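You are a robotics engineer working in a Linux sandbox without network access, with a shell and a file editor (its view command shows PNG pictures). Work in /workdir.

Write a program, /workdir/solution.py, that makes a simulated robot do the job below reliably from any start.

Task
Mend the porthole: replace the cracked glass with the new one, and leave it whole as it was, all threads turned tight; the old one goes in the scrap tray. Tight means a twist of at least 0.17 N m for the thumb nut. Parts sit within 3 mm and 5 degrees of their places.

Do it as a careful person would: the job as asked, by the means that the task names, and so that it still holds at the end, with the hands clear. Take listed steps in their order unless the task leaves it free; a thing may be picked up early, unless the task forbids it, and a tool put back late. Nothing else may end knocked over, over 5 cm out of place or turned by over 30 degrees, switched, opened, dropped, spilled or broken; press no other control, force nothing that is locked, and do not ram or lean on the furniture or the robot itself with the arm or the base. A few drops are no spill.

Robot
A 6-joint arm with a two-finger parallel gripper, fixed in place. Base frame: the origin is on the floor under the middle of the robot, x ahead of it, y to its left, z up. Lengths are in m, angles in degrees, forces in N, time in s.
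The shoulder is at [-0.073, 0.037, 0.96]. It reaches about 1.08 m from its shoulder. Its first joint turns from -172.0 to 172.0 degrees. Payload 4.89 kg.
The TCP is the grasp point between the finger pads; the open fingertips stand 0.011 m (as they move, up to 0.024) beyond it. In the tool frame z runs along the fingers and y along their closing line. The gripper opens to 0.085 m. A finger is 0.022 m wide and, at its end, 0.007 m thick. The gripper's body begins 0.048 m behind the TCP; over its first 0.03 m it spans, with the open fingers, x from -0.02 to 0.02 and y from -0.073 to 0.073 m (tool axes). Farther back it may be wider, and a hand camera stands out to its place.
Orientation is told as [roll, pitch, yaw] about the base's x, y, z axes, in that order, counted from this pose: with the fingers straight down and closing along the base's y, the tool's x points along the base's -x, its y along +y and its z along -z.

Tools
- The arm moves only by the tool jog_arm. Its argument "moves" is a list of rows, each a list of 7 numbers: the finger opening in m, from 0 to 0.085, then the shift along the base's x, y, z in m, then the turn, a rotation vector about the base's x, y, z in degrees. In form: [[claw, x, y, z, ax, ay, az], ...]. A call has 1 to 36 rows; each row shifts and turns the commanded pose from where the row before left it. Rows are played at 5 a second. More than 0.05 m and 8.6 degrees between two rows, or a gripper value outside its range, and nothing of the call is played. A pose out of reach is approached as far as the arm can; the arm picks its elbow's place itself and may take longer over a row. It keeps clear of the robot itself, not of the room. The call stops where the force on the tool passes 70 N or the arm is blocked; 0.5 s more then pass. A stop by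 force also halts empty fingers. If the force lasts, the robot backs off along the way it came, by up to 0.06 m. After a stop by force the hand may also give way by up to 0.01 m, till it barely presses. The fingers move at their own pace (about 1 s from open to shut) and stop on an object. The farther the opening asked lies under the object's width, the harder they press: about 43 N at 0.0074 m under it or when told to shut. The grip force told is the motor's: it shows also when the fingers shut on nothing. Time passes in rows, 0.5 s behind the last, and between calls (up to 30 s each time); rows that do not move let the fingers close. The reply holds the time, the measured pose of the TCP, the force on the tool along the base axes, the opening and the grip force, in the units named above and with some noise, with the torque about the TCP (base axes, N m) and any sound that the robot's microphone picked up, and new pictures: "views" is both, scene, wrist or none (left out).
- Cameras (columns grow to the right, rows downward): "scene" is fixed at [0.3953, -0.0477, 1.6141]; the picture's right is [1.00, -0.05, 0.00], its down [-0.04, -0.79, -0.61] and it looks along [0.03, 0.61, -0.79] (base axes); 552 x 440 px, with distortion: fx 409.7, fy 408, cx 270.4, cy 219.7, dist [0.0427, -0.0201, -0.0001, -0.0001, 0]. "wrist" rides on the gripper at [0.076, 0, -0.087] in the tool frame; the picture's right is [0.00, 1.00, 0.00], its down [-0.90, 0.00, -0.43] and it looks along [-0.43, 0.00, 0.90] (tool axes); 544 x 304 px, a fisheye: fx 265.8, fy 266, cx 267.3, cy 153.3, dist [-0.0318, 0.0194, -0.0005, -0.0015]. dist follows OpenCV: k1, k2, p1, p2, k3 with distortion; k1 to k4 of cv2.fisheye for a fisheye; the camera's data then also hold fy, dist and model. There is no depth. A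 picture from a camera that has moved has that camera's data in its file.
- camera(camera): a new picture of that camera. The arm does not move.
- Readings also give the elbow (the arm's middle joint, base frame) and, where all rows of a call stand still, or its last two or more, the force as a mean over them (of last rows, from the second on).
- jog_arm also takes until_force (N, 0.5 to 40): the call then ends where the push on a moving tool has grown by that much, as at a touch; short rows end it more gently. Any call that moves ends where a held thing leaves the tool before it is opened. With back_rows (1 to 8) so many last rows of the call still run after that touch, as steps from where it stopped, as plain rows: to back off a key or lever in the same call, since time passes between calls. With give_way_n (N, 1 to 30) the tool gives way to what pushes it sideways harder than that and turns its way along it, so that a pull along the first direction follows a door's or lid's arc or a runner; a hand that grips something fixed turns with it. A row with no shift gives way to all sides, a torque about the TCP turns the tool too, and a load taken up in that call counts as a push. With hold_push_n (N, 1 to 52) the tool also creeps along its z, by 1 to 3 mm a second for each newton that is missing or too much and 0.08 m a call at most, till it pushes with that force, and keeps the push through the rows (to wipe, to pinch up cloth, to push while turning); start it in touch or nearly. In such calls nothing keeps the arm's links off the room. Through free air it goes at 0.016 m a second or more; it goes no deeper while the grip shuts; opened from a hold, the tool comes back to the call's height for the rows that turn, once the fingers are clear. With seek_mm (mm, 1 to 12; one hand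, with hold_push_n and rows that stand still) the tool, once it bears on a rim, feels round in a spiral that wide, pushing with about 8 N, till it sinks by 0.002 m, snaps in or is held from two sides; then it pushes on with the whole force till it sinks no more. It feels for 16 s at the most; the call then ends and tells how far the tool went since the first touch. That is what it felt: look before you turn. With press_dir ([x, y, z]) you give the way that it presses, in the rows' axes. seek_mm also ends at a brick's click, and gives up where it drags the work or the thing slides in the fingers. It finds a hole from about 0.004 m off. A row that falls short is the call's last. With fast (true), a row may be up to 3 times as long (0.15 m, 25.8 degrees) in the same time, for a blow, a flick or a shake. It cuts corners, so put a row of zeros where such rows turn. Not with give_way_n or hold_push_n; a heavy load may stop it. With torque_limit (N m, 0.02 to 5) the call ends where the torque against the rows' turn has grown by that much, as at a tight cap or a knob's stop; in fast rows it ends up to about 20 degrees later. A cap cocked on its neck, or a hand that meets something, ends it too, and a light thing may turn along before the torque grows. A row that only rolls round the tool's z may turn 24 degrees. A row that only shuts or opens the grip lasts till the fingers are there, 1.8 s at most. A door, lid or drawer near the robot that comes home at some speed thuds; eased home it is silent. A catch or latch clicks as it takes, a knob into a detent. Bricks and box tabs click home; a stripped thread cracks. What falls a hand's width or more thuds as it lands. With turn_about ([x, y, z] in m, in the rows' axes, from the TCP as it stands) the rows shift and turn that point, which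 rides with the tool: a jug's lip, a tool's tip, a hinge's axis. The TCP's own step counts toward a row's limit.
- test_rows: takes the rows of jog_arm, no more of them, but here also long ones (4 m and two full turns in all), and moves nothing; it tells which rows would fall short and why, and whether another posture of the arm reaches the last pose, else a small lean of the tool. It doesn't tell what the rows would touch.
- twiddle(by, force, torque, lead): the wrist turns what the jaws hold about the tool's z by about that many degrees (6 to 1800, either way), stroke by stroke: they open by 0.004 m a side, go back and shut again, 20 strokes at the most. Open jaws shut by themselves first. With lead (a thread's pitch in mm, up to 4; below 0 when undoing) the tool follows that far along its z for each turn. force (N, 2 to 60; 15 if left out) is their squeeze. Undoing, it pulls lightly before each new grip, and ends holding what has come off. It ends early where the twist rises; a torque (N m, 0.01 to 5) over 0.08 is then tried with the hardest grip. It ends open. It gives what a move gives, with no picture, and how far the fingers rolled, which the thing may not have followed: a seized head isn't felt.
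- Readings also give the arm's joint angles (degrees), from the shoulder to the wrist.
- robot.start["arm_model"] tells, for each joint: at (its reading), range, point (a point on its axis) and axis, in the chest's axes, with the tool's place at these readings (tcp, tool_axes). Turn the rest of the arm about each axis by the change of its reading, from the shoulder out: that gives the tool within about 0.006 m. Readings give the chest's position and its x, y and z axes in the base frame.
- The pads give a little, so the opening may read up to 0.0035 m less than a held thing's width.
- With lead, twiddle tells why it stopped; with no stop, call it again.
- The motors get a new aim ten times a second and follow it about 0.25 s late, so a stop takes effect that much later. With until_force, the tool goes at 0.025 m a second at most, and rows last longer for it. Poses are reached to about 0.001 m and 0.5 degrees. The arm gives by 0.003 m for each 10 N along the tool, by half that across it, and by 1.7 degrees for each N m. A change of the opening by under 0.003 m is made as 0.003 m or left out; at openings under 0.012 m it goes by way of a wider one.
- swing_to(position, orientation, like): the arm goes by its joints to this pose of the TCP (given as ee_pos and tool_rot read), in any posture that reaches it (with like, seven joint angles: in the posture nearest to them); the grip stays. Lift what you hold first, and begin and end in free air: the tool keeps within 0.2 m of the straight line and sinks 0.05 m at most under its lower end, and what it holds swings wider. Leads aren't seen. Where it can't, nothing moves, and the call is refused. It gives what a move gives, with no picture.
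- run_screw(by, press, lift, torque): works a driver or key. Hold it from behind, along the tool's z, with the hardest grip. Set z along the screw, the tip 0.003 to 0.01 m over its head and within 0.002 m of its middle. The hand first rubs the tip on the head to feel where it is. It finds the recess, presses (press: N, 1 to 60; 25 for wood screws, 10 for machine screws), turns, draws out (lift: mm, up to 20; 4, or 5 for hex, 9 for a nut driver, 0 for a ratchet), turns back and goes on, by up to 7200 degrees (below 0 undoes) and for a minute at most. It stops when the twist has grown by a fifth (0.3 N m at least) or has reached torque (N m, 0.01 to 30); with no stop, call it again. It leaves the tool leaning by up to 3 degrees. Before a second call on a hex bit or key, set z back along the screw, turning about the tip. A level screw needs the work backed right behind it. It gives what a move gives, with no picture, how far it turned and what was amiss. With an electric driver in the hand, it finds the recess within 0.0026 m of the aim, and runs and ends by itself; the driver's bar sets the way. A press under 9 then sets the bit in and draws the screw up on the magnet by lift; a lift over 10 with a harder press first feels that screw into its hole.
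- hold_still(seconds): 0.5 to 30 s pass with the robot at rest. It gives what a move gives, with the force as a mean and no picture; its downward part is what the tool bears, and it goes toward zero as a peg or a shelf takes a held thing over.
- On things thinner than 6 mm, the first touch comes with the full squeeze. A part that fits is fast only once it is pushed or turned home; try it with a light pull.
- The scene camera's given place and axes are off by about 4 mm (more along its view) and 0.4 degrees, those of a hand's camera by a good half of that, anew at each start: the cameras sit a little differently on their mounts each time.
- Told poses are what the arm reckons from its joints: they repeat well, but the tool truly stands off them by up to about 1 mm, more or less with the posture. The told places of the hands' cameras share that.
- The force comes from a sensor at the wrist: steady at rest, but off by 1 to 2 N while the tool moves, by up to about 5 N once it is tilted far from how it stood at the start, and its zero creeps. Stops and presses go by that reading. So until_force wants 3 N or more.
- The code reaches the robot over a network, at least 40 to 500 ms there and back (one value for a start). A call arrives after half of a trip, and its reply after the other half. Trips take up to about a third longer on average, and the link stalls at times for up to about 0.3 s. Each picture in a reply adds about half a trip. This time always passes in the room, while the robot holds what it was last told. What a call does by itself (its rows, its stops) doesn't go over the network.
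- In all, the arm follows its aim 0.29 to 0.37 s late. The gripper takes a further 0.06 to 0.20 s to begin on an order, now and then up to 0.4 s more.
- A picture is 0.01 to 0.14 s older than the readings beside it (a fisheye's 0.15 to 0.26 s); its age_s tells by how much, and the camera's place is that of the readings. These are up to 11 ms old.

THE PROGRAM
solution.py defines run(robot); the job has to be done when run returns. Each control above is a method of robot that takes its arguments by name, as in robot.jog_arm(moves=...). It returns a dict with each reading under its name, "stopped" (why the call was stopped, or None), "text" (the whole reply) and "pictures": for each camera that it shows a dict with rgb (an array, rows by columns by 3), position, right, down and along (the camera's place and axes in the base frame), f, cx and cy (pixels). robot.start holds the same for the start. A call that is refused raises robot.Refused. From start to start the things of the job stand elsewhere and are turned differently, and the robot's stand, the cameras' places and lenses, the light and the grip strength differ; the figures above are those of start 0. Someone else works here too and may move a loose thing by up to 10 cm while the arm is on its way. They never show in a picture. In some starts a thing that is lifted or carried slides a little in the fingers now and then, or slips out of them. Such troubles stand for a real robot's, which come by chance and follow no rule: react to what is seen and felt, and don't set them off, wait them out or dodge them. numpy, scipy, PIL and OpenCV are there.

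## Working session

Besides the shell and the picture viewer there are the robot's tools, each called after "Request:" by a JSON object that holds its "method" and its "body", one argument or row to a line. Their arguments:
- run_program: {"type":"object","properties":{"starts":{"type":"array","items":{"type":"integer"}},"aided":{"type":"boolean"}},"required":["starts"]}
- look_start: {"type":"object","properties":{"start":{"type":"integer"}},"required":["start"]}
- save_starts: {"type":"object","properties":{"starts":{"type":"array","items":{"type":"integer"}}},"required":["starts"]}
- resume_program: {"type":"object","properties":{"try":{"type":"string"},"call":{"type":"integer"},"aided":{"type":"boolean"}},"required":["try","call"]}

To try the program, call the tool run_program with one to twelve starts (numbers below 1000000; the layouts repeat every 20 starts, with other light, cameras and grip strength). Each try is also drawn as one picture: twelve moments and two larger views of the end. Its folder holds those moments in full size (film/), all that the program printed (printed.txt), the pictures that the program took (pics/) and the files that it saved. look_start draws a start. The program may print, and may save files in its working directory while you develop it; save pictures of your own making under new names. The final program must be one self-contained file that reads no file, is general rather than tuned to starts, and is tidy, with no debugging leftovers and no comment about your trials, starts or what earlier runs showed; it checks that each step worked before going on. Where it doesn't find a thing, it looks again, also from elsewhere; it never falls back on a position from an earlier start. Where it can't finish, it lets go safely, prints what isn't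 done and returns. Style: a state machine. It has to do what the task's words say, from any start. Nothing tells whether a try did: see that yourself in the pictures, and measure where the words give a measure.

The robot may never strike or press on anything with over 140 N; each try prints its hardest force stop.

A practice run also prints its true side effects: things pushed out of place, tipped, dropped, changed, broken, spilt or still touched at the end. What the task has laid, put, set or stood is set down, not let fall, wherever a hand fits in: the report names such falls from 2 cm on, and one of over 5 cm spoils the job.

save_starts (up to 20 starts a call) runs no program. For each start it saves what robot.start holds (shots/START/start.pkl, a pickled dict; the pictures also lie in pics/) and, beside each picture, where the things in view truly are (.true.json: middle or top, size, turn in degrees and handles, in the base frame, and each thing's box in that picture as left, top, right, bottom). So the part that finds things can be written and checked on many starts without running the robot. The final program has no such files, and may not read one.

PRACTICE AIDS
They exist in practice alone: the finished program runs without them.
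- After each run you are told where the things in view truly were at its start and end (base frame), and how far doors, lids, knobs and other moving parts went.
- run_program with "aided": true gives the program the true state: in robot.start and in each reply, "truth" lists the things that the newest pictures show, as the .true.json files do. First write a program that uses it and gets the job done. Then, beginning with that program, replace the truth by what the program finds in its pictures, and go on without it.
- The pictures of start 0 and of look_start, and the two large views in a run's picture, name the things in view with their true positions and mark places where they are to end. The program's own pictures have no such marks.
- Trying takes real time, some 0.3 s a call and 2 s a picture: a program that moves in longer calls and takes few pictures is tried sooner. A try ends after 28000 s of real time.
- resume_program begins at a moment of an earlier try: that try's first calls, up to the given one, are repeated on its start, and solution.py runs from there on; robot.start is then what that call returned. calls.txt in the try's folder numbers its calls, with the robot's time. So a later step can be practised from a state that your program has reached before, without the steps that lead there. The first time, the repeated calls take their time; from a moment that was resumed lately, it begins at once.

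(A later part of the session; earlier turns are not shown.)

```bash
cd /workdir; cat src/c_arm.py; cat src/e_hand.py
```

```text
# ---------------------------------------------------------------------------------------------
# The arm
# ---------------------------------------------------------------------------------------------
WIDE = 0.085
WRIST_LIMIT = 166
ROLL_STEP = 23.8


class Mishap(Exception):
    """A step went wrong in a way that a new attempt may put right."""


class Dropped(Mishap):
    """The held part left the fingers."""


def raised(matrix, height):
    return pose((0, 0, height)) @ matrix


def bearing(place):
    return np.degrees(np.arctan2(place[1], place[0]))


def between(start, end, turn, count):
    """Poses that lead in equal steps from start to end while turning so far about the upright."""
    leans = [Rotation.from_matrix((matrix @ pose(yaw=-yaw_of(matrix)))[:3, :3]).as_rotvec()
             for matrix in (start, end)]
    return [nudged(pose(start[:3, 3] + (end - start)[:3, 3] * part, yaw_of(start) + turn * part),
                   np.r_[0, 0, 0, leans[0] + (leans[1] - leans[0]) * part])
            for part in np.arange(1, count + 1) / count]


def hand_points(opening):
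    """Points that fill the fingers, the gripper's body and its camera, in the hand's axes."""
    body = [box((-0.02, 0.02), (-0.073, 0.073), (0.048, 0.078)),
            box((-0.04, 0.04), (-0.06, 0.06), (0.078, 0.14)),
            box((-0.06, 0.06), (-0.06, 0.06), (0.14, 0.3)),
            box((-0.1, -0.04), (-0.03, 0.03), (0.075, 0.11))]
    points = []
    for block in finger_blocks(opening) + body:
        shares = box(*[np.linspace(0, 1, count) for count in (6, 6, 6)])
        weights = np.abs(1 - shares[:, None] - box((0, 1), (0, 1), (0, 1))).prod(-1)
        points.append(weights @ block)
    return np.vstack(points)


class Arm:
    """Moves the hand, and keeps track of its aim, the pose that was last commanded."""

    def __init__(self, robot):
        self.robot = robot
        self.reading = robot.start
        self.opening = WIDE
        self.aim = self.hand
        self.mount = np.linalg.inv(self.hand) @ told_camera(self.reading["pictures"]["wrist"])

    @property
    def hand(self):
        return pose(self.reading["ee_pos"], *self.reading["tool_rot"][::-1])

    @property
    def wrist(self):
        return self.reading["joint angles"][6]

    @property
    def width(self):
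        return self.reading["width"]

    def heading(self, place):
        """The yaw at which the wrist is in the middle of its range when the hand is at a place."""
        return self.reading["joint angles"][0] + wrap(bearing(place) - bearing(self.reading["ee_pos"]))

    def turn_to(self, goal):
        """The turn about the upright that reaches a pose within the wrist's range."""
        now = self.reading["joint angles"][0] - self.wrist
        now += wrap(yaw_of(self.aim) - now)
        middle = self.heading(goal[:3, 3])
        return middle + wrap(yaw_of(goal) - middle) - now

    def rows(self, goals, step, swing=8.3):
        start, turned, path = self.aim, 0.0, [self.aim]
        for goal in goals:
            turn = self.turn_to(goal) - turned
            lean = np.degrees(np.linalg.norm(goal[:3, 2] - start[:3, 2]))
            count = max(np.linalg.norm((goal - start)[:3, 3]) / step, (abs(turn) + 1.2 * lean) / swing)
            path += between(start, goal, turn, max(1, int(np.ceil(count))))
            start, turned = goal, turned + turn
        path = np.array(path)
        shifts = np.diff(np.round(path[:, :3, 3], 4), axis=0)
        turns = Rotation.from_matrix(path[1:, :3, :3] @ path[:-1, :3, :3].transpose(0, 2, 1))
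        return np.c_[np.full(len(shifts), self.opening), shifts, turns.as_rotvec(degrees=True)].tolist()

    def still(self, count=1):
        return [[self.opening, 0, 0, 0, 0, 0, 0]] * count

    def play(self, rows, views="none", **guards):
        """Plays rows, and tells whether a guard on force or torque ended them early."""
        for first in range(0, len(rows), 36):
            last = first + 36 >= len(rows)
            self.reading = self.robot.jog_arm(moves=rows[first:first + 36],
                                              views=views if last else "none", **guards)
            stopped = self.reading["stopped"]
            short = "out of reach" in self.reading["text"]
            for row in rows[first:first + 36]:
                self.aim = nudged(self.aim, np.r_[row[1:4], np.radians(row[4:])])
            if stopped or short:
                self.aim = self.hand
            if stopped and "left the tool" in stopped:
                raise Dropped("the held part slipped out of the fingers")
            if short or (stopped and not guards):
                raise Mishap("a move fell short: " + (stopped or "out of reach"))
            if stopped:
                return True
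        return False

    def trim_aim(self):
        """In free air, what lasts of the gap between aim and hand is an error of the aim."""
        turn = Rotation.from_matrix(self.hand[:3, :3] @ self.aim[:3, :3].T).as_rotvec()
        gap = np.r_[(self.hand - self.aim)[:3, 3], turn]
        self.aim = nudged(self.aim, gap * (1 if np.linalg.norm(gap[:3]) > 0.0015 else 0.3))

    def move(self, *goals, step=0.04):
        self.play(self.rows(goals, step))
        self.trim_aim()

    def feel(self, goal, force, step=0.002):
        """Moves slowly, and tells whether something resisted with that force on the way."""
        return self.play(self.rows([goal], step), until_force=force)

    def reaches(self, *goals):
        rows = self.rows(goals, 0.3, 30)
        return "fall short" not in self.robot.test_rows(moves=rows)["text"]

    def set_fingers(self, opening):
        self.opening = opening
        self.play(self.still())

    def roll_rows(self, angle, step=ROLL_STEP, rise=0.0):
        count = max(1, int(np.ceil(abs(angle) / step)))
        rises = np.diff(np.round(np.linspace(0, rise, count + 1), 4))
        return [[self.opening, 0, 0, float(up), 0, 0, angle / count] for up in rises]

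    def roll_wrist(self, angle):
        """Turns the upright hand on the spot till the wrist joint stands at that angle."""
        self.play(self.roll_rows(self.wrist - angle))

    def look(self, *goals):
        """The wrist camera's view after the hand has come to rest at the last of the goals."""
        self.play((self.rows(goals, 0.04) if goals else []) + self.still(2), views="wrist")
        self.trim_aim()
        return View(self.reading["pictures"]["wrist"], self.hand, self.mount, self.width)


# ---------------------------------------------------------------------------------------------
# Handling the parts
# ---------------------------------------------------------------------------------------------
GAP = 0.007             # how far a carried part keeps above what is under it
NUT_LEAN = (-25, 65)    # how far the hand can be pitched near the table, for its camera and body


def lean_of(grip):
    """By how much a part is pitched in the hand."""
    return np.degrees(np.arctan2(grip[0, 2], grip[2, 2]))


def righting_pitch(grip):
    """The hand's pitch that stands the held part upright, or else on its rim, and the tilt left."""
    for rest in (0, 90, -90):
        wanted = wrap(rest - lean_of(grip))
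        pitch = np.clip(wanted, *NUT_LEAN)
        if abs(wanted - pitch) <= 12:
            return pitch, abs(rest)
    return 0.0, 180


class Handler:
    """Takes, carries and sets down one part at a time."""

    def __init__(self, arm, bench):
        self.arm, self.bench = arm, bench
        self.held = None
        self.grip = None        # pose of the held part in the hand

    def surroundings(self, part):
        bench = self.bench
        return bench.relief(part, *([bench.gasket] if part is bench.bezel else []))

    def choose(self, options, part, margin=0.004):
        """Of (cost, hand pose) pairs, the pose that is cheapest, clear of things and in reach."""
        relief = self.surroundings(part)
        points = np.vstack([hand_points(opening) for opening in (part.opening, part.width)])
        ranked = []
        for cost, hand in options:
            twist = abs(wrap(yaw_of(hand) - self.arm.heading(hand[:3, 3])))
            filled = apply(hand, points)
            clearance = min(relief.clearance(filled),
                            self.bench.headroom(filled[points[:, 2] > 0.045]).min())
            if twist < (WRIST_LIMIT if tilt_of(hand) < 25 else 125) and clearance > -0.001:
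                ranked.append((cost + (twist / 150) ** 2 + 400 * max(0.0, margin - clearance), hand))
        for _, hand in sorted(ranked, key=lambda entry: entry[0])[:12]:
            if self.arm.reaches(raised(hand, 0.06), hand):
                return hand
        raise Mishap("the hand finds no room for the %s" % part.name)

    def grasps(self, part):
        """The ways to take a loose part, with their costs."""
        if isinstance(part, Nut) and tilt_of(part.where) > 1:
            return self.tumbled_grasps(part)
        spins = range(0, 360, 120 if part.folds else 15)
        hands = [part.where @ pose(yaw=spin) @ pose(part.grip, flip)
                 for spin in spins for flip in ((0, 180) if part.folds else (0,))]
        facing = yaw_of(part.where if part.folds else self.bench.frame.where)
        return [(abs(wrap(yaw_of(hand) - facing)) / 200, hand) for hand in hands]

    @staticmethod
    def tumbled_grasps(nut):
        """The ways to take a nut across its rim from which it can be set down nearer upright."""
        options = []
        for spin in range(0, 360, 15):
            closing = (nut.where @ pose(yaw=spin))[:3, 1]
            if abs(closing[2]) > 0.55:
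                continue
            level = pose(apply(nut.where, nut.waist * UP), bearing(closing) - 90, 0,
                         np.degrees(np.arcsin(closing[2])))
            for pitch in (-15, 0, 15, 30, 45, 60):
                for depth in (0.019, 0.0215, 0.024):
                    hand = level @ pose(pitch=pitch) @ pose(depth * UP)
                    grip = np.linalg.inv(hand) @ nut.where
                    back, rest = righting_pitch(grip)
                    if rest < max(45, tilt_of(nut.where) - 25):
                        left = abs(wrap(lean_of(grip) + back)) - rest
                        options.append((rest / 30 + (tilt_of(hand) + abs(back)) / 100
                                        + abs(left) / 20 + 60 * depth, hand))
        return options

    def take(self, part):
        """Closes the fingers on a part that has just been looked at, and lifts it."""
        arm = self.arm
        if part.fitted:
            hand = part.where @ pose(part.grip)
        else:
            hand = self.choose(self.grasps(part), part, 0.002 if isinstance(part, Nut) else 0.004)
        arm.opening, part.fitted = part.opening, False
        arm.move(*self.bench.travel(hand @ pose(0.028 * UP)))
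        if arm.feel(hand, 6, 0.003) and np.linalg.norm((hand - arm.hand)[:3, 3]) > 0.002:
            raise Mishap("the fingers met something on their way to the %s" % part.name)
        grip = np.linalg.inv(arm.hand) @ part.where
        grip[1, 3] -= apply(grip, part.waist * UP)[1]
        arm.set_fingers(part.squeeze)
        if not -0.0045 < arm.width - part.width < 0.002:
            raise Mishap("the fingers did not close on the %s" % part.name)
        self.held, self.grip = part, grip
        self.lift()

    def clear_height(self, hand, relief):
        """The height of the hand, at that place and turn, at which it and its part are clear."""
        part, where = self.held, hand @ self.grip
        corners = apply(where, part.corners) - part.belly * UP
        points = apply(hand, hand_points(part.width + 0.01))
        ground = relief.highest(apply(where, part.waist * UP), part.radius + 0.008)
        rise = max(ground - corners[:, 2].min(), -relief.clearance(points),
                   -self.bench.headroom(np.vstack([corners, points])).min())
        return hand[2, 3] + rise + GAP

    def lift(self):
        """Raises the held part clear of what it rested on, or off the studs."""
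        arm, part = self.arm, self.held
        rise = self.clear_height(arm.aim, self.surroundings(part)) - arm.aim[2, 3]
        if arm.feel(raised(arm.aim, max(rise, GAP)), 9, 0.003):
            self.release()
            raise Mishap("the %s does not come free" % part.name)

    def carry(self, goal):
        """Carries the held part low over the things on the table, till it is just above the goal."""
        arm, relief = self.arm, self.surroundings(self.held)
        turn, lean = arm.turn_to(goal), abs(tilt_of(goal) - tilt_of(arm.aim))
        count = int(max(apart(arm.aim, goal) / 0.012, (abs(turn) + lean) / 7)) + 1
        path = [arm.aim, *between(arm.aim, goal, turn, count)]
        heights = np.pad([self.clear_height(hand, relief) for hand in path], 1, "edge")
        heights = np.max([heights[:-2], heights[1:-1], heights[2:]], axis=0)
        path = [raised(hand, height - hand[2, 3]) for hand, height in zip(path, heights)]
        if arm.play(arm.rows(path, 0.016), until_force=7 + lean / 20):
            raise Mishap("the %s met something on its way" % self.held.name)
        arm.trim_aim()
        self.check_held()

    def check_held(self):
        if self.arm.width < self.held.width - 0.0045:
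            raise Dropped("the %s is no longer between the fingers" % self.held.name)

    def lower(self, goal, beyond):
        """Lowers the held part till it bears on something. Tells how far above the goal that is."""
        self.arm.feel(raised(goal, -beyond), 4, 0.0015)
        self.check_held()
        return self.arm.hand[2, 3] - goal[2, 3]

    def release(self):
        """Opens the fingers a little and draws them straight back."""
        arm, part = self.arm, self.held
        if part is not None:
            part.where = arm.hand @ self.grip
        self.held = None
        arm.set_fingers(min(WIDE, arm.width + 0.012) if part is None else part.opening)
        arm.move(arm.aim @ pose(0.035 * UP), step=0.015)

    def resting(self, place, yaw, pitch):
        """The hand's pose at which the held part rests on the level of a place."""
        hand = pose(yaw=yaw, pitch=pitch)
        where = hand @ self.grip
        hand[:2, 3] = place[:2] - apply(where, self.held.waist * UP)[:2]
        hand[2, 3] = place[2] - apply(where, self.held.corners)[:, 2].min()
        return hand

    def set_down(self, goal):
        self.carry(goal)
        self.lower(goal, 0.006)
        self.release()

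    def park(self):
        """Sets the held part down on the bare table, upright if one turn of the hand can do that."""
        arm, part = self.arm, self.held
        part.where = arm.hand @ self.grip
        pitch, rest = righting_pitch(self.grip)
        spots = self.bench.free_spots(part, max(part.radius + 0.018, 0.034))
        spots = spots[:120:8] if abs(pitch) < 30 else spots[::1 + len(spots) // 40]
        relief, points = self.surroundings(part), hand_points(part.opening)
        options = []
        for spot in spots:
            for turn in range(-180, 180, 20):
                yaw = yaw_of(arm.aim) + turn
                hand, opposite = (self.resting(spot, yaw + half, pitch) for half in (0, 180))
                twist = abs(wrap(yaw - arm.heading(spot)))
                if rest and (abs(twist - 90) > 25 or relief.clearance(apply(opposite, points)) < 0):
                    continue
                options.append((8 * apart(hand, arm.aim) + abs(turn) / 250, hand))
        self.set_down(self.choose(options, part, 0.001))

    def sight_grip(self, view):
        """Measures how the part sits in the fingers, in which it may have slid."""
        part, own = self.held, [view.in_hand()]
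        near = refine(part.marks, self.grip, own, GRIPPED / 4)
        freedom = GRIPPED * ((1, 1, 0.05, 1, 0.05, 1) if isinstance(part, Nut) else 1)
        far = search(part.marks, scattered(self.grip[None], 3000, 1.5 * freedom), own, freedom)[0]
        self.seen = (self.grip, near, far)
        self.grip = (far if far[1] > near[1] + 0.1 else near)[0]

    def seat_hand(self, seat, yaw):
        """The hand's pose that brings the held part to a seat; at that yaw if the part is round."""
        if self.held.folds:
            return seat @ np.linalg.inv(self.grip)
        hand = pose(yaw=yaw, pitch=-lean_of(self.grip))
        hand[:3, 3] = seat[:3, 3] - (hand @ self.grip)[:3, 3]
        return hand

    def insert(self, seat, tolerance, yaw):
        """Brings the held part to a seat, given in the frame's axes, and lowers it home. Tells
        how far above the seat it came to rest."""
        arm, frame, part = self.arm, self.bench.frame, self.held
        goal = self.seat_hand(frame.where @ seat, yaw)
        for _ in range(3):
            self.carry(goal)
            view, before = arm.look(), goal
            self.sight_grip(view)
            if not self.bench.follow(frame, [view], least=0.002):
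                raise Mishap("the frame is not where it was")
            goal = self.seat_hand(frame.where @ seat, yaw)
            if np.abs(goal - before)[:3, 3].max() < 0.003:
                break
        above = arm.aim[2, 3] - goal[2, 3]
        for shift in [np.zeros(3)] + [polar(0.0013, angle) for angle in (0, 180, 60, 240, 120, 300)]:
            aim = pose(shift) @ goal
            arm.move(raised(aim, above), step=0.004)
            height = self.lower(aim, 0.005)
            if height < tolerance:
                return height
            above = height + 0.003
            arm.move(raised(arm.aim, 0.003), step=0.004)
        raise Mishap("the %s does not go home" % part.name)
```

```bash
cd /workdir; cat src/d_find.py; cat src/b_things.py
```

```text
# ---------------------------------------------------------------------------------------------
# Knowing where things are
# ---------------------------------------------------------------------------------------------
HOVER = 0.12        # height of the TCP over the table at which the fingers clear the porthole
LIKELY = 0.42       # agreement below which a find is no find
CELL = 0.004        # step of the map of the table
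LOOM = 2.2          # how steeply an unknown thing is taken to rise from its outline


def pulled_in(place, limit):
    """The place, brought nearer to the robot if it lies beyond that distance."""
    scale = min(1.0, limit / np.linalg.norm(place[:2]))
    return np.array([place[0] * scale, place[1] * scale, place[2]])


def depth_inside(region):
    """For each cell of the table's map, how far it lies inside a region."""
    padded = np.pad(region, 1).astype(np.uint8)
    return CELL * cv2.distanceTransform(padded, cv2.DIST_L2, 5)[1:-1, 1:-1]


def turned_like(where, model, folds):
    """Of the poses in which a thing looks the same, the one that is nearest to a model pose."""
    if not folds:
        axis = where[:3, 2]
        return pose(where[:3, 3], bearing(axis) if abs(axis[2]) < 0.9999 else 0, tilt_of(where))
    options = [where @ pose(yaw=360 * i / folds) for i in range(folds)]
    return max(options, key=lambda option: option[:3, 0] @ model[:3, 0])


class Bench:
    """The things on the table, and the ways of finding them with the cameras."""

    def __init__(self, arm):
        self.arm = arm
        self.frame, self.tray, self.board = Frame("frame"), Tray("scrap tray"), Board("board")
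        frame = self.frame
        self.old_glass = Glass("cracked glass", frame, pose((0, 0, 0.028)))
        self.new_glass = Glass("new glass", frame, self.old_glass.seat, fitted=False)
        self.gasket = Gasket("gasket", frame, pose((0, 0, 0.039)))
        self.bezel = Bezel("bezel", frame, pose((0, 0, 0.047)))
        self.guard = Guard("guard", frame, pose((0, 0, 0.056)))
        self.nuts = [Nut(name + " nut", frame, pose(polar(STUD_CIRCLE, 120 * i, 0.06)))
                     for i, name in enumerate(("first", "second", "third"))]
        self.parts = [self.old_glass, self.new_glass, self.gasket, self.bezel, self.guard, *self.nuts]
        self.spots = self.bare = self.unknown = None
        self.surveys = 0

    def relief(self, *without):
        things = [self.frame, self.tray, self.board, *self.parts]
        return Relief([thing for thing in things if thing not in without])

    def place(self, thing, where):
        thing.where = where
        for part in self.parts:
            if part.fitted and part.holder is thing:
                part.where = where @ part.seat

    def travel(self, goal):
        """The poses by which the empty hand gets to a goal over the top of everything."""
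        aim = self.arm.aim
        if apart(aim, goal) < 0.004 and abs(self.arm.turn_to(goal)) < 3:
            return [goal]
        ends = [raised(end, max(0.0, TABLE + HOVER - end[2, 3])) for end in (aim, goal)]
        return [*[end for end, own in zip(ends, (aim, goal)) if end[2, 3] > own[2, 3]], goal]

    def headroom(self, points):
        """How far points are above the things on the table that are no part of the job."""
        if self.unknown is None:
            return points[..., 2] - TABLE
        cells = np.round((points[..., :2] - self.spots[0, 0, :2]) / CELL).astype(int)
        cells = np.clip(cells, 0, len(self.unknown) - 1)
        return points[..., 2] - self.unknown[cells[..., 1], cells[..., 0]]

    def view_from(self, place, yaw, pitch=0.0):
        limit = 0.92 - 0.3 * max(0.0, place[2] - 0.9) - 0.004 * pitch
        hand = pose(pulled_in(place, limit), yaw, pitch)
        hand = raised(hand, max(0.0, -self.headroom(apply(hand, hand_points(WIDE))).min()))
        return self.arm.look(*self.travel(hand))

    def views_of(self, place, height, turns):
        """Views from over a place, with the camera swung round it by each of the turns."""
        self.arm.opening = WIDE
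        spot = np.r_[place[:2], max(TABLE + HOVER - 0.02, place[2] + height)]
        middle = self.arm.heading(spot)
        turns = sorted(turns, reverse=bool(self.arm.wrist < 0))
        return [self.view_from(spot, middle + turn) for turn in turns]

    def overviews(self, centre):
        """Three views from high up along the table, from a little elsewhere each time."""
        self.arm.opening = WIDE
        middle = np.r_[centre[:2], TABLE + 0.28] - polar(0.03, 137.5 * self.surveys)
        self.surveys += 1
        sides = sorted((-0.2, 0.0, 0.2), reverse=bool(self.arm.aim[1, 3] > centre[1]))
        return [self.view_from(middle + (0, side, 0), 0, 18) for side in sides]

    def spot(self, thing, views, centre, radius):
        """The best fit of the frame, the tray or the board within a radius of a centre."""
        seeds = strewn(centre, radius, int(3000 + 150000 * radius ** 2))
        where, score = search(thing.marks, seeds, views, 2 * LEVEL)[0]
        if thing.where is not None:
            where = turned_like(where, thing.where, 4 if thing is self.frame else thing.folds)
        return where, score

    def follow(self, thing, views, least=0.0):
        """Finds the frame, the tray or the board anew in views of its place, and tells whether
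        that worked. A shift of less than least is put down to the views."""
        for radius in (0.01, 0.14):
            where, score = self.spot(thing, views, thing.where[:3, 3], radius)
            if score > LIKELY:
                if apart(where, thing.where) >= least:
                    self.place(thing, where)
                return True
        return False

    def check(self, thing):
        """Looks where the frame or the tray stands now."""
        self.arm.opening = WIDE
        for _ in range(3):
            before = thing.where
            height = HOVER if thing is self.frame else 0.17
            yaw = yaw_of(before) if thing is self.frame else self.arm.heading(before[:3, 3])
            view = self.view_from(before[:3, 3] + height * UP, yaw)
            if not self.follow(thing, [view]):
                self.survey()
            elif apart(before, thing.where) < 0.01:
                return
        raise Mishap("the %s is not to be found" % thing.name)

    def discover(self):
        """Finds the frame roughly: in the scene picture, else by looking round with the hand."""
        centre = np.array([0.5, 0.2, TABLE])
        scene = View(self.arm.robot.camera(camera="scene")["pictures"]["scene"])
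        where, score = self.spot(self.frame, [scene], centre, 0.7)
        for angle in (35, 70, 0, -35, -70):
            if score > LIKELY:
                break
            place = polar(0.7, angle, TABLE + 0.3)
            where, score = self.spot(self.frame, [self.view_from(place, angle, 18)], place, 0.35)
        if score <= LIKELY:
            raise Mishap("the porthole is not to be found")
        self.place(self.frame, where)

    def calibrate(self):
        """Views the whole porthole from four sides. That tells which way it faces, and how the
        wrist camera really sits on the hand."""
        place = self.frame.where[:3, 3]
        far = self.views_of(place, 0.2, (0,))
        if not self.follow(self.frame, far):
            raise Mishap("the porthole is not where it seemed to be")
        views = far + self.views_of(self.frame.where[:3, 3], HOVER, (-135, -45, 45, 135))
        spreads = np.r_[[0.003] * 3, [0.006] * 3, 0.003, 0.003, 0.03]

        def fitted(marks, start):
            def place(x):
                for view in views:
                    view.camera = view.hand @ nudged(self.arm.mount, x[:6])
                return nudged(start, np.r_[x[6:8], 0, 0, 0, x[8]])
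            x = adjust(marks, place, views, spreads, (7, 6, 5, 4, 3, 2, 2, 1.5, 1.5))
            return place(x), nudged(self.arm.mount, x[:6])

        where = fitted(Frame.marks, self.frame.where)[0]
        holes = Frame.assembled[Frame.assembled[:, 12] == HOLE]
        where = max((where @ pose(yaw=90 * i) for i in range(4)),
                    key=lambda option: agreement(holes, option, views))
        where, mount = fitted(Frame.assembled, where)
        if min(agreement(marks, where, views) for marks in (Frame.marks, holes)) < LIKELY:
            raise Mishap("the views of the porthole do not agree")
        self.arm.mount = mount
        self.place(self.frame, where)

    def survey(self):
        """Looks over the table for the frame, the tray, the board and the bare cloth between."""
        centre = self.frame.where[:3, 3]
        views = self.overviews(centre)
        for thing in (self.frame, self.tray, self.board):
            if thing.where is None or not self.follow(thing, views):
                where, score = self.spot(thing, views, centre, 0.45)
                if score > LIKELY:
                    self.place(thing, where)
        steps = np.arange(-0.44, 0.44, CELL)
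        self.spots = np.dstack(np.meshgrid(centre[0] + steps, centre[1] + steps, TABLE))
        green = [np.nan_to_num(view.share(GREEN, self.spots)) for view in views]
        self.bare = cv2.medianBlur((np.max(green, axis=0) > 0.5).astype(np.uint8), 3) > 0
        known = self.bare | (self.relief().height(self.spots) > TABLE + 0.001)
        self.unknown = TABLE + np.minimum(LOOM * depth_inside(~known), 0.24)
        return views

    def free_spots(self, part, room):
        """Places on the bare table with that much room round them, nearest to the part first."""
        free = self.bare & (self.relief(part).height(self.spots) < TABLE + 0.001)
        roomy = (depth_inside(free) > room) & (np.linalg.norm(self.spots[..., :2], axis=2) < 0.88)
        spots = self.spots[::2, ::2][roomy[::2, ::2]]
        return spots[np.argsort(np.linalg.norm(spots - part.where[:3, 3], axis=1))]

    def candidates(self, part, views, centre, radius):
        """Fits of a loose part within a radius of a centre, best first. It has to rest on
        something, and cannot be where one of its look-alikes is."""
        relief = self.relief(part)
        twins = [other.where[:3, 3] for other in self.parts if type(other) is type(part)
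                 and other is not part and other.where is not None]

        def plausible(poses):
            corners, places = outline(part, poses), poses[:, :3, 3]
            possible = ((corners[..., 2].min(1) > TABLE - 0.004)
                        & (np.linalg.norm(places[:, :2] - centre[:2], axis=1) < radius + 0.01)
                        & (poses[:, 2, 2] >= np.cos(np.radians(part.steepest + 0.1)) - 1e-3))
            for twin in twins:
                possible &= np.linalg.norm(places - twin, axis=1) > 0.9 * part.radius
            afloat = np.maximum(relief.clearance(corners) - part.belly - 0.004, 0)
            return possible * np.where(self.headroom(places) < -0.05, 0.6, 1) / (1 + (afloat / 0.01) ** 2)

        seeds = fallen(part, centre, radius, int(min(20000 + 1e6 * radius ** 2, 90000)), relief)
        if part.where is not None:
            seeds = np.vstack([seeds, scattered(part.where[None], 500, FREE)])
        found = search(part.marks, seeds, views, FREE, plausible, 0.005 + radius / 10)
        fits = [self.levelled(part, fit, views) for fit in found]
        fits = [(where, score * plausible(where[None])[0]) for where, score in fits]
        return sorted(fits, key=lambda fit: -fit[1])

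    @staticmethod
    def levelled(part, fit, views):
        """The fit with the part lying flat, unless the views speak for a tilt."""
        where, score = fit
        middle = part.corners.mean(0)
        flat = pose(yaw=yaw_of(where)) if where[2, 2] > 0 else pose(pitch=180)
        flat[:3, 3] = apply(where, middle) - flat[:3, :3] @ middle
        flat, flat_score = refine(part.marks, flat, views, FREE * (1, 1, 1, 1e-3, 1e-3, 1))
        return (flat, flat_score) if flat_score > score - 0.05 else fit

    def examine(self, part, place, radius):
        """The best fit of a part in close views of a place."""
        return self.candidates(part, self.views_of(place, 0.1, (-50, 50)), place, radius)[0]

    def sightings(self, part):
        """Places that are worth a close look for a part, in a widening search."""
        if part.where is not None:
            last = part.where[:3, 3]
            yield last
            views = self.views_of(last, 0.19, (-90, 0, 90))
            yield from (fit[0][:3, 3] for fit in self.candidates(part, views, last, 0.16)[:4])
        views = self.survey()
        yield from (fit[0][:3, 3] for fit in self.candidates(part, views, self.frame.where[:3, 3], 0.42))

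    def locate(self, part):
        """Finds a loose part: where it was last, else round there, else anywhere on the table."""
        best, tried = (None, 0.0), []
        for place in self.sightings(part):
            if all(np.linalg.norm(place - other) > 0.015 for other in tried):
                tried.append(place)
                fit = self.examine(part, place, 0.035)
                if fit[1] > LIKELY and np.linalg.norm((fit[0][:3, 3] - place)[:2]) > 0.02:
                    tried.append(fit[0][:3, 3])
                    fit = self.examine(part, fit[0][:3, 3], 0.02)
                best = max(best, fit, key=lambda fit: fit[1])
            if best[1] > part.sure:
                break
        if best[1] < part.sure - 0.18:
            raise Mishap("the %s is not to be found" % part.name)
        part.where = turned_like(best[0], part.where, part.folds)

    def look_at(self, part):
        """Brings the part's place up to date. A loose nut may turn out to be on its stud."""
        if part.fitted:
            self.check(part.holder)
            return
        self.locate(part)
        if isinstance(part, Nut):
            off = np.linalg.inv(self.frame.where @ part.seat) @ part.where
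            part.fitted = bool(np.linalg.norm(off[:2, 3]) < 0.003 and -0.003 < off[2, 3] < 0.012
                               and tilt_of(off) < 12)

    def lies_aside(self, part):
        """Whether the part lies flat, neither on the frame nor in the tray."""
        ground = Relief([self.frame, self.tray]).height(part.where[:3, 3])
        return not part.fitted and tilt_of(part.where) < 5 and ground < TABLE + 0.001

    def gasket_clings(self):
        """Whether the bezel, lying flat, has the gasket under it."""
        place = self.bezel.where[:3, 3]
        return place[2] - self.relief(self.bezel, self.gasket).highest(place, 0.025) > Bezel.belly / 2

    def confirm_seat(self, part):
        """Checks by sight that a part that was just set on the frame sits in its seat."""
        views = self.views_of(self.frame.where[:3, 3], HOVER, (-50, 50))
        if not self.follow(self.frame, views):
            raise Mishap("the frame is not where it was")
        seat = self.frame.where @ part.seat
        where, score = refine(part.marks, seat, views, FREE)
        off = np.linalg.inv(seat) @ where
        if score < LIKELY or np.linalg.norm(off[:3, 3]) > 0.003 or tilt_of(off) > 4:
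            raise Mishap("the %s does not sit right" % part.name)
        part.fitted, part.where = True, seat


# ---------------------------------------------------------------------------------------------
# The things of the job. Each has its origin in the middle of its underside. Its marks are what
# the cameras look for; its blocks are convex lumps that the hand has to keep clear of.
# ---------------------------------------------------------------------------------------------
TABLE = 0.74
STUD_CIRCLE = 0.047
STUD_TOP = 0.069
LUG = (STUD_CIRCLE, 0, 0)


def drum(radius, low, high, centre=(0, 0, 0)):
    return np.array([polar(radius, angle, z) + centre
                     for z in (low, high) for angle in range(0, 360, 30)])


def around(times, *blocks):
    return [apply(pose(yaw=360 * i / times), block) for block in blocks for i in range(times)]


def hoop(inner, outer, height):
    return around(12, np.array([polar(radius, angle, z) for radius in (inner, outer)
                                for angle in (-16, 16) for z in (0, height)]))


def glass_rim(z, side):
    """The near half of the upper rim shines, and so does the far half of the lower one, which
    refraction lifts to half height."""
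    marks = ring(RIDGE, 0.0254, z, 40)
    marks[:, 6:9] = marks[:, 9:12] = side * 0.98 * marks[:, :3] * (1, 1, 0) / 0.0254 + 0.19 * UP
    return marks


class Thing:
    """Something on the table. It looks the same in as many turns about z as it has folds."""
    belly = 0.0     # depth of what may cling to its underside

    def __init__(self, name):
        self.name = name
        self.where = None


class Frame(Thing):
    folds = 1
    marks = np.vstack([ring(EDGE, 0.0706, 0.0288, 72), ring(BRASS, 0.063, 0.028, 18),
                       repeated(4, line(EDGE, (0.0845, -0.07, 0.0184), (0.0845, 0.07, 0.0184), 16),
                                ring(WOOD, 0.009, 0.02, 3, centre=(0.068, 0.068, 0)))])
    blocks = [box((-0.085, 0.085), (-0.085, 0.085), (0, 0.02)), drum(0.072, 0, 0.028),
              *hoop(0.027, 0.031, 0.032), *around(3, drum(0.003, 0, STUD_TOP, LUG))]
    assembled = np.vstack([marks, ring(EDGE, 0.0076, 0.076, 12),
                           repeated(3, ring(HOLE, 0.0033, 0.074, 10, centre=LUG))])


class Tray(Thing):
    folds = 2
    floor = 0.004
    marks = repeated(2, line(EDGE, (0.06, -0.05, 0.031), (0.06, 0.05, 0.031), 12),
                     line(EDGE, (-0.045, 0.065, 0.031), (0.045, 0.065, 0.031), 12),
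                     ring(RED, 0.047, 0.02, 8, span=(0, 180)))
    blocks = [box((-0.06, 0.06), (-0.065, 0.065), (0, floor)),
              *around(2, box((0.056, 0.06), (-0.065, 0.065), (0, 0.032)),
                      box((-0.06, 0.06), (0.061, 0.065), (0, 0.032)))]


class Board(Thing):
    folds = 4
    marks = repeated(4, line(EDGE, (0.115, -0.105, 0.009), (0.115, 0.105, 0.009), 12),
                     line(EDGE, (0.109, -0.1, 0.009), (0.109, 0.1, 0.009), 11),
                     line(GREY, (0.097, -0.1, 0.01), (0.097, 0.1, 0.01), 5))
    blocks = [box((-0.115, 0.115), (-0.115, 0.115), (0, 0.01))]


class Part(Thing):
    """A part of the porthole. It is taken across its width with the TCP at grip, and belongs at
    seat in the axes of its holder. While it is fitted there, it goes where the holder goes."""
    folds = 0       # a round part has none
    waist = 0.005   # height of its middle
    steepest = 50   # the most that it may lean when it lies loose
    sure = 0.6      # agreement at which a find needs no second opinion

    def __init__(self, name, holder, seat, fitted=True):
        super().__init__(name)
        self.holder, self.seat, self.fitted = holder, seat, fitted
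        self.corners = np.vstack(self.blocks)


class Nut(Part):
    radius, width, opening, squeeze, grip = 0.0125, 0.0245, 0.036, 0.016, (0, 0, 0.031)
    waist, steepest = 0.0095, 180
    marks = np.vstack([ring(EDGE, 0.0121, 0.014, 24, wall=True), ring(HOLE, 0.0031, 0.014, 12),
                       ring(BRASS, 0.008, 0.014, 8), ring(BRASS, 0.0122, waist, 8, face=0),
                       ring(EDGE, 0.0121, 0.0055, 24, face=-1, wall=True),
                       ring(EDGE, 0.0068, 0, 12, face=-1), ring(HOLE, 0.003, 0, 12, face=-1),
                       ring(BRASS, 0.0095, 0.005, 8, face=-1)])
    blocks = [drum(0.0125, 0.005, 0.014), drum(0.007, 0, 0.005)]


class Guard(Part):
    radius, width, opening, squeeze, grip = 0.056, 0.0157, 0.030, 0.006, (0, 0, 0.037)
    folds = 3
    marks = np.vstack([ring(EDGE, 0.0077, 0.02, 12), ring(GREY, 0.004, 0.02, 4),
                       repeated(3, ring(EDGE, 0.0089, 0.004, 12, centre=LUG, span=(-155, 155)),
                                ring(HOLE, 0.0033, 0.004, 6, centre=LUG),
                                ring(GREY, 0.006, 0.004, 5, centre=LUG),
                                line(GREY, (0.012, 0, 0.012), (0.036, 0, 0.004), 3))])
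    blocks = [drum(0.008, 0.006, 0.02),
              *around(3, drum(0.009, 0, 0.004, LUG), box((0.008, 0.024), (-0.002, 0.002), (0.013,)),
                      box((0.024, 0.04), (-0.002, 0.002), (0.008,)))]


class Bezel(Part):
    radius, width, opening, squeeze, grip = 0.056, 0.060, 0.072, 0.050, (0.002, 0, 0.021)
    folds = 3
    belly = 0.008
    marks = np.vstack([ring(EDGE, 0.0199, 0.009, 30), ring(BRASS, 0.025, 0.009, 12),
                       repeated(3, ring(EDGE, 0.0295, 0.009, 10, span=(16, 104)),
                                ring(EDGE, 0.0088, 0.009, 10, centre=LUG, span=(-130, 130)),
                                ring(HOLE, 0.0035, 0.009, 6, centre=LUG),
                                line(EDGE, (0.031, 0.0061, 0.009), (0.04, 0.0061, 0.009), 2),
                                line(EDGE, (0.031, -0.0061, 0.009), (0.04, -0.0061, 0.009), 2),
                                ring(BRASS, 0.006, 0.009, 3, centre=LUG))])
    blocks = [*hoop(0.02, 0.03, 0.009),
              *around(3, drum(0.009, 0, 0.009, LUG), box((0.03, 0.04), (-0.006, 0.006), (0, 0.009)))]


class Gasket(Part):
    radius, width, opening, squeeze, grip = 0.029, 0.058, 0.070, 0.053, (0, 0, 0.0218)
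    marks = np.vstack([ring(EDGE, 0.0288, 0.008, 36, wall=True), ring(EDGE, 0.021, 0.008, 30),
                       ring(RED, 0.025, 0.008, 16)])
    blocks = hoop(0.021, 0.029, 0.008)
    band = ring(RED, 0.029, 0.003, 36, face=0)


class Glass(Part):
    radius, width, opening, squeeze, grip = 0.026, 0.0518, 0.066, 0.043, (0, 0, 0.029)
    sure = 0.7
    marks = np.vstack([glass_rim(0.0163, 1), glass_rim(0.0075, -1)])
    blocks = [drum(0.026, 0, 0.016)]


class Relief:
    """The heights of the table and of some things on it, on a grid of millimetres."""
    SIZE = 1600
    CORNER = np.array([-0.3, -0.5])

    def __init__(self, things):
        self.grid = np.full((self.SIZE, self.SIZE), TABLE, np.float32)
        blocks = [apply(thing.where, block) for thing in things if thing.where is not None
                  for block in thing.blocks]
        for block in sorted(blocks, key=lambda corners: corners[:, 2].max()):
            hull = cv2.convexHull(self.cells(block).astype(np.int32))
            cv2.fillConvexPoly(self.grid, hull, float(block[:, 2].max()))

    def cells(self, points):
        return np.clip((points[..., :2] - self.CORNER) * 1000 + 0.5, 0, self.SIZE - 1).astype(int)

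    def height(self, points):
        cells = self.cells(points)
        return self.grid[cells[..., 1], cells[..., 0]]

    def clearance(self, points):
        return (points[..., 2] - self.height(points)).min(-1)

    def highest(self, place, radius):
        """The greatest height within a radius of a place."""
        column, row = self.cells(place)
        reach = int(1000 * radius)
        rows, columns = np.ogrid[-reach:reach + 1, -reach:reach + 1]
        patch = self.grid[row - reach:row + reach + 1, column - reach:column + reach + 1]
        return float(patch[np.hypot(rows, columns) <= reach].max())


def outline(part, poses):
    """Some corners of a part, at each of many poses."""
    corners = part.corners[::1 + len(part.corners) // 60]
    return corners @ poses[:, :3, :3].transpose(0, 2, 1) + poses[:, None, :3, 3]


def strewn(centre, radius, count, leans=0.0):
    """Random poses on the table within a radius of a centre, leaning by the given angles."""
    reach, angle = radius * np.sqrt(RANDOM.random(count)), RANDOM.uniform(0, 2 * np.pi, count)
    spins = RANDOM.uniform(0, 360, (2, count))
    poses = np.tile(pose((0, 0, TABLE)), (count, 1, 1))
    angles = np.c_[spins[0], np.broadcast_to(leans, count), spins[1]]
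    poses[:, :3, :3] = Rotation.from_euler("zyz", angles, degrees=True).as_matrix()
    poses[:, :2, 3] = centre[:2] + np.c_[reach * np.cos(angle), reach * np.sin(angle)]
    return poses


def fallen(part, centre, radius, count, relief):
    """Random poses in which a part might have come to rest on the relief."""
    if isinstance(part, Nut):
        leans = RANDOM.choice([0, 0, 180, 180, 42, 90, -1, -1], count)
        leans = np.where(leans < 0, np.degrees(np.arccos(RANDOM.uniform(-1, 1, count))), leans)
    else:
        leans = np.abs(RANDOM.normal(0, 18, count)) * (RANDOM.random(count) < 0.6)
    poses = strewn(centre, radius, count, leans)
    poses[:, 2, 3] += part.belly * RANDOM.integers(2, size=count) - relief.clearance(outline(part, poses))
    return poses
```

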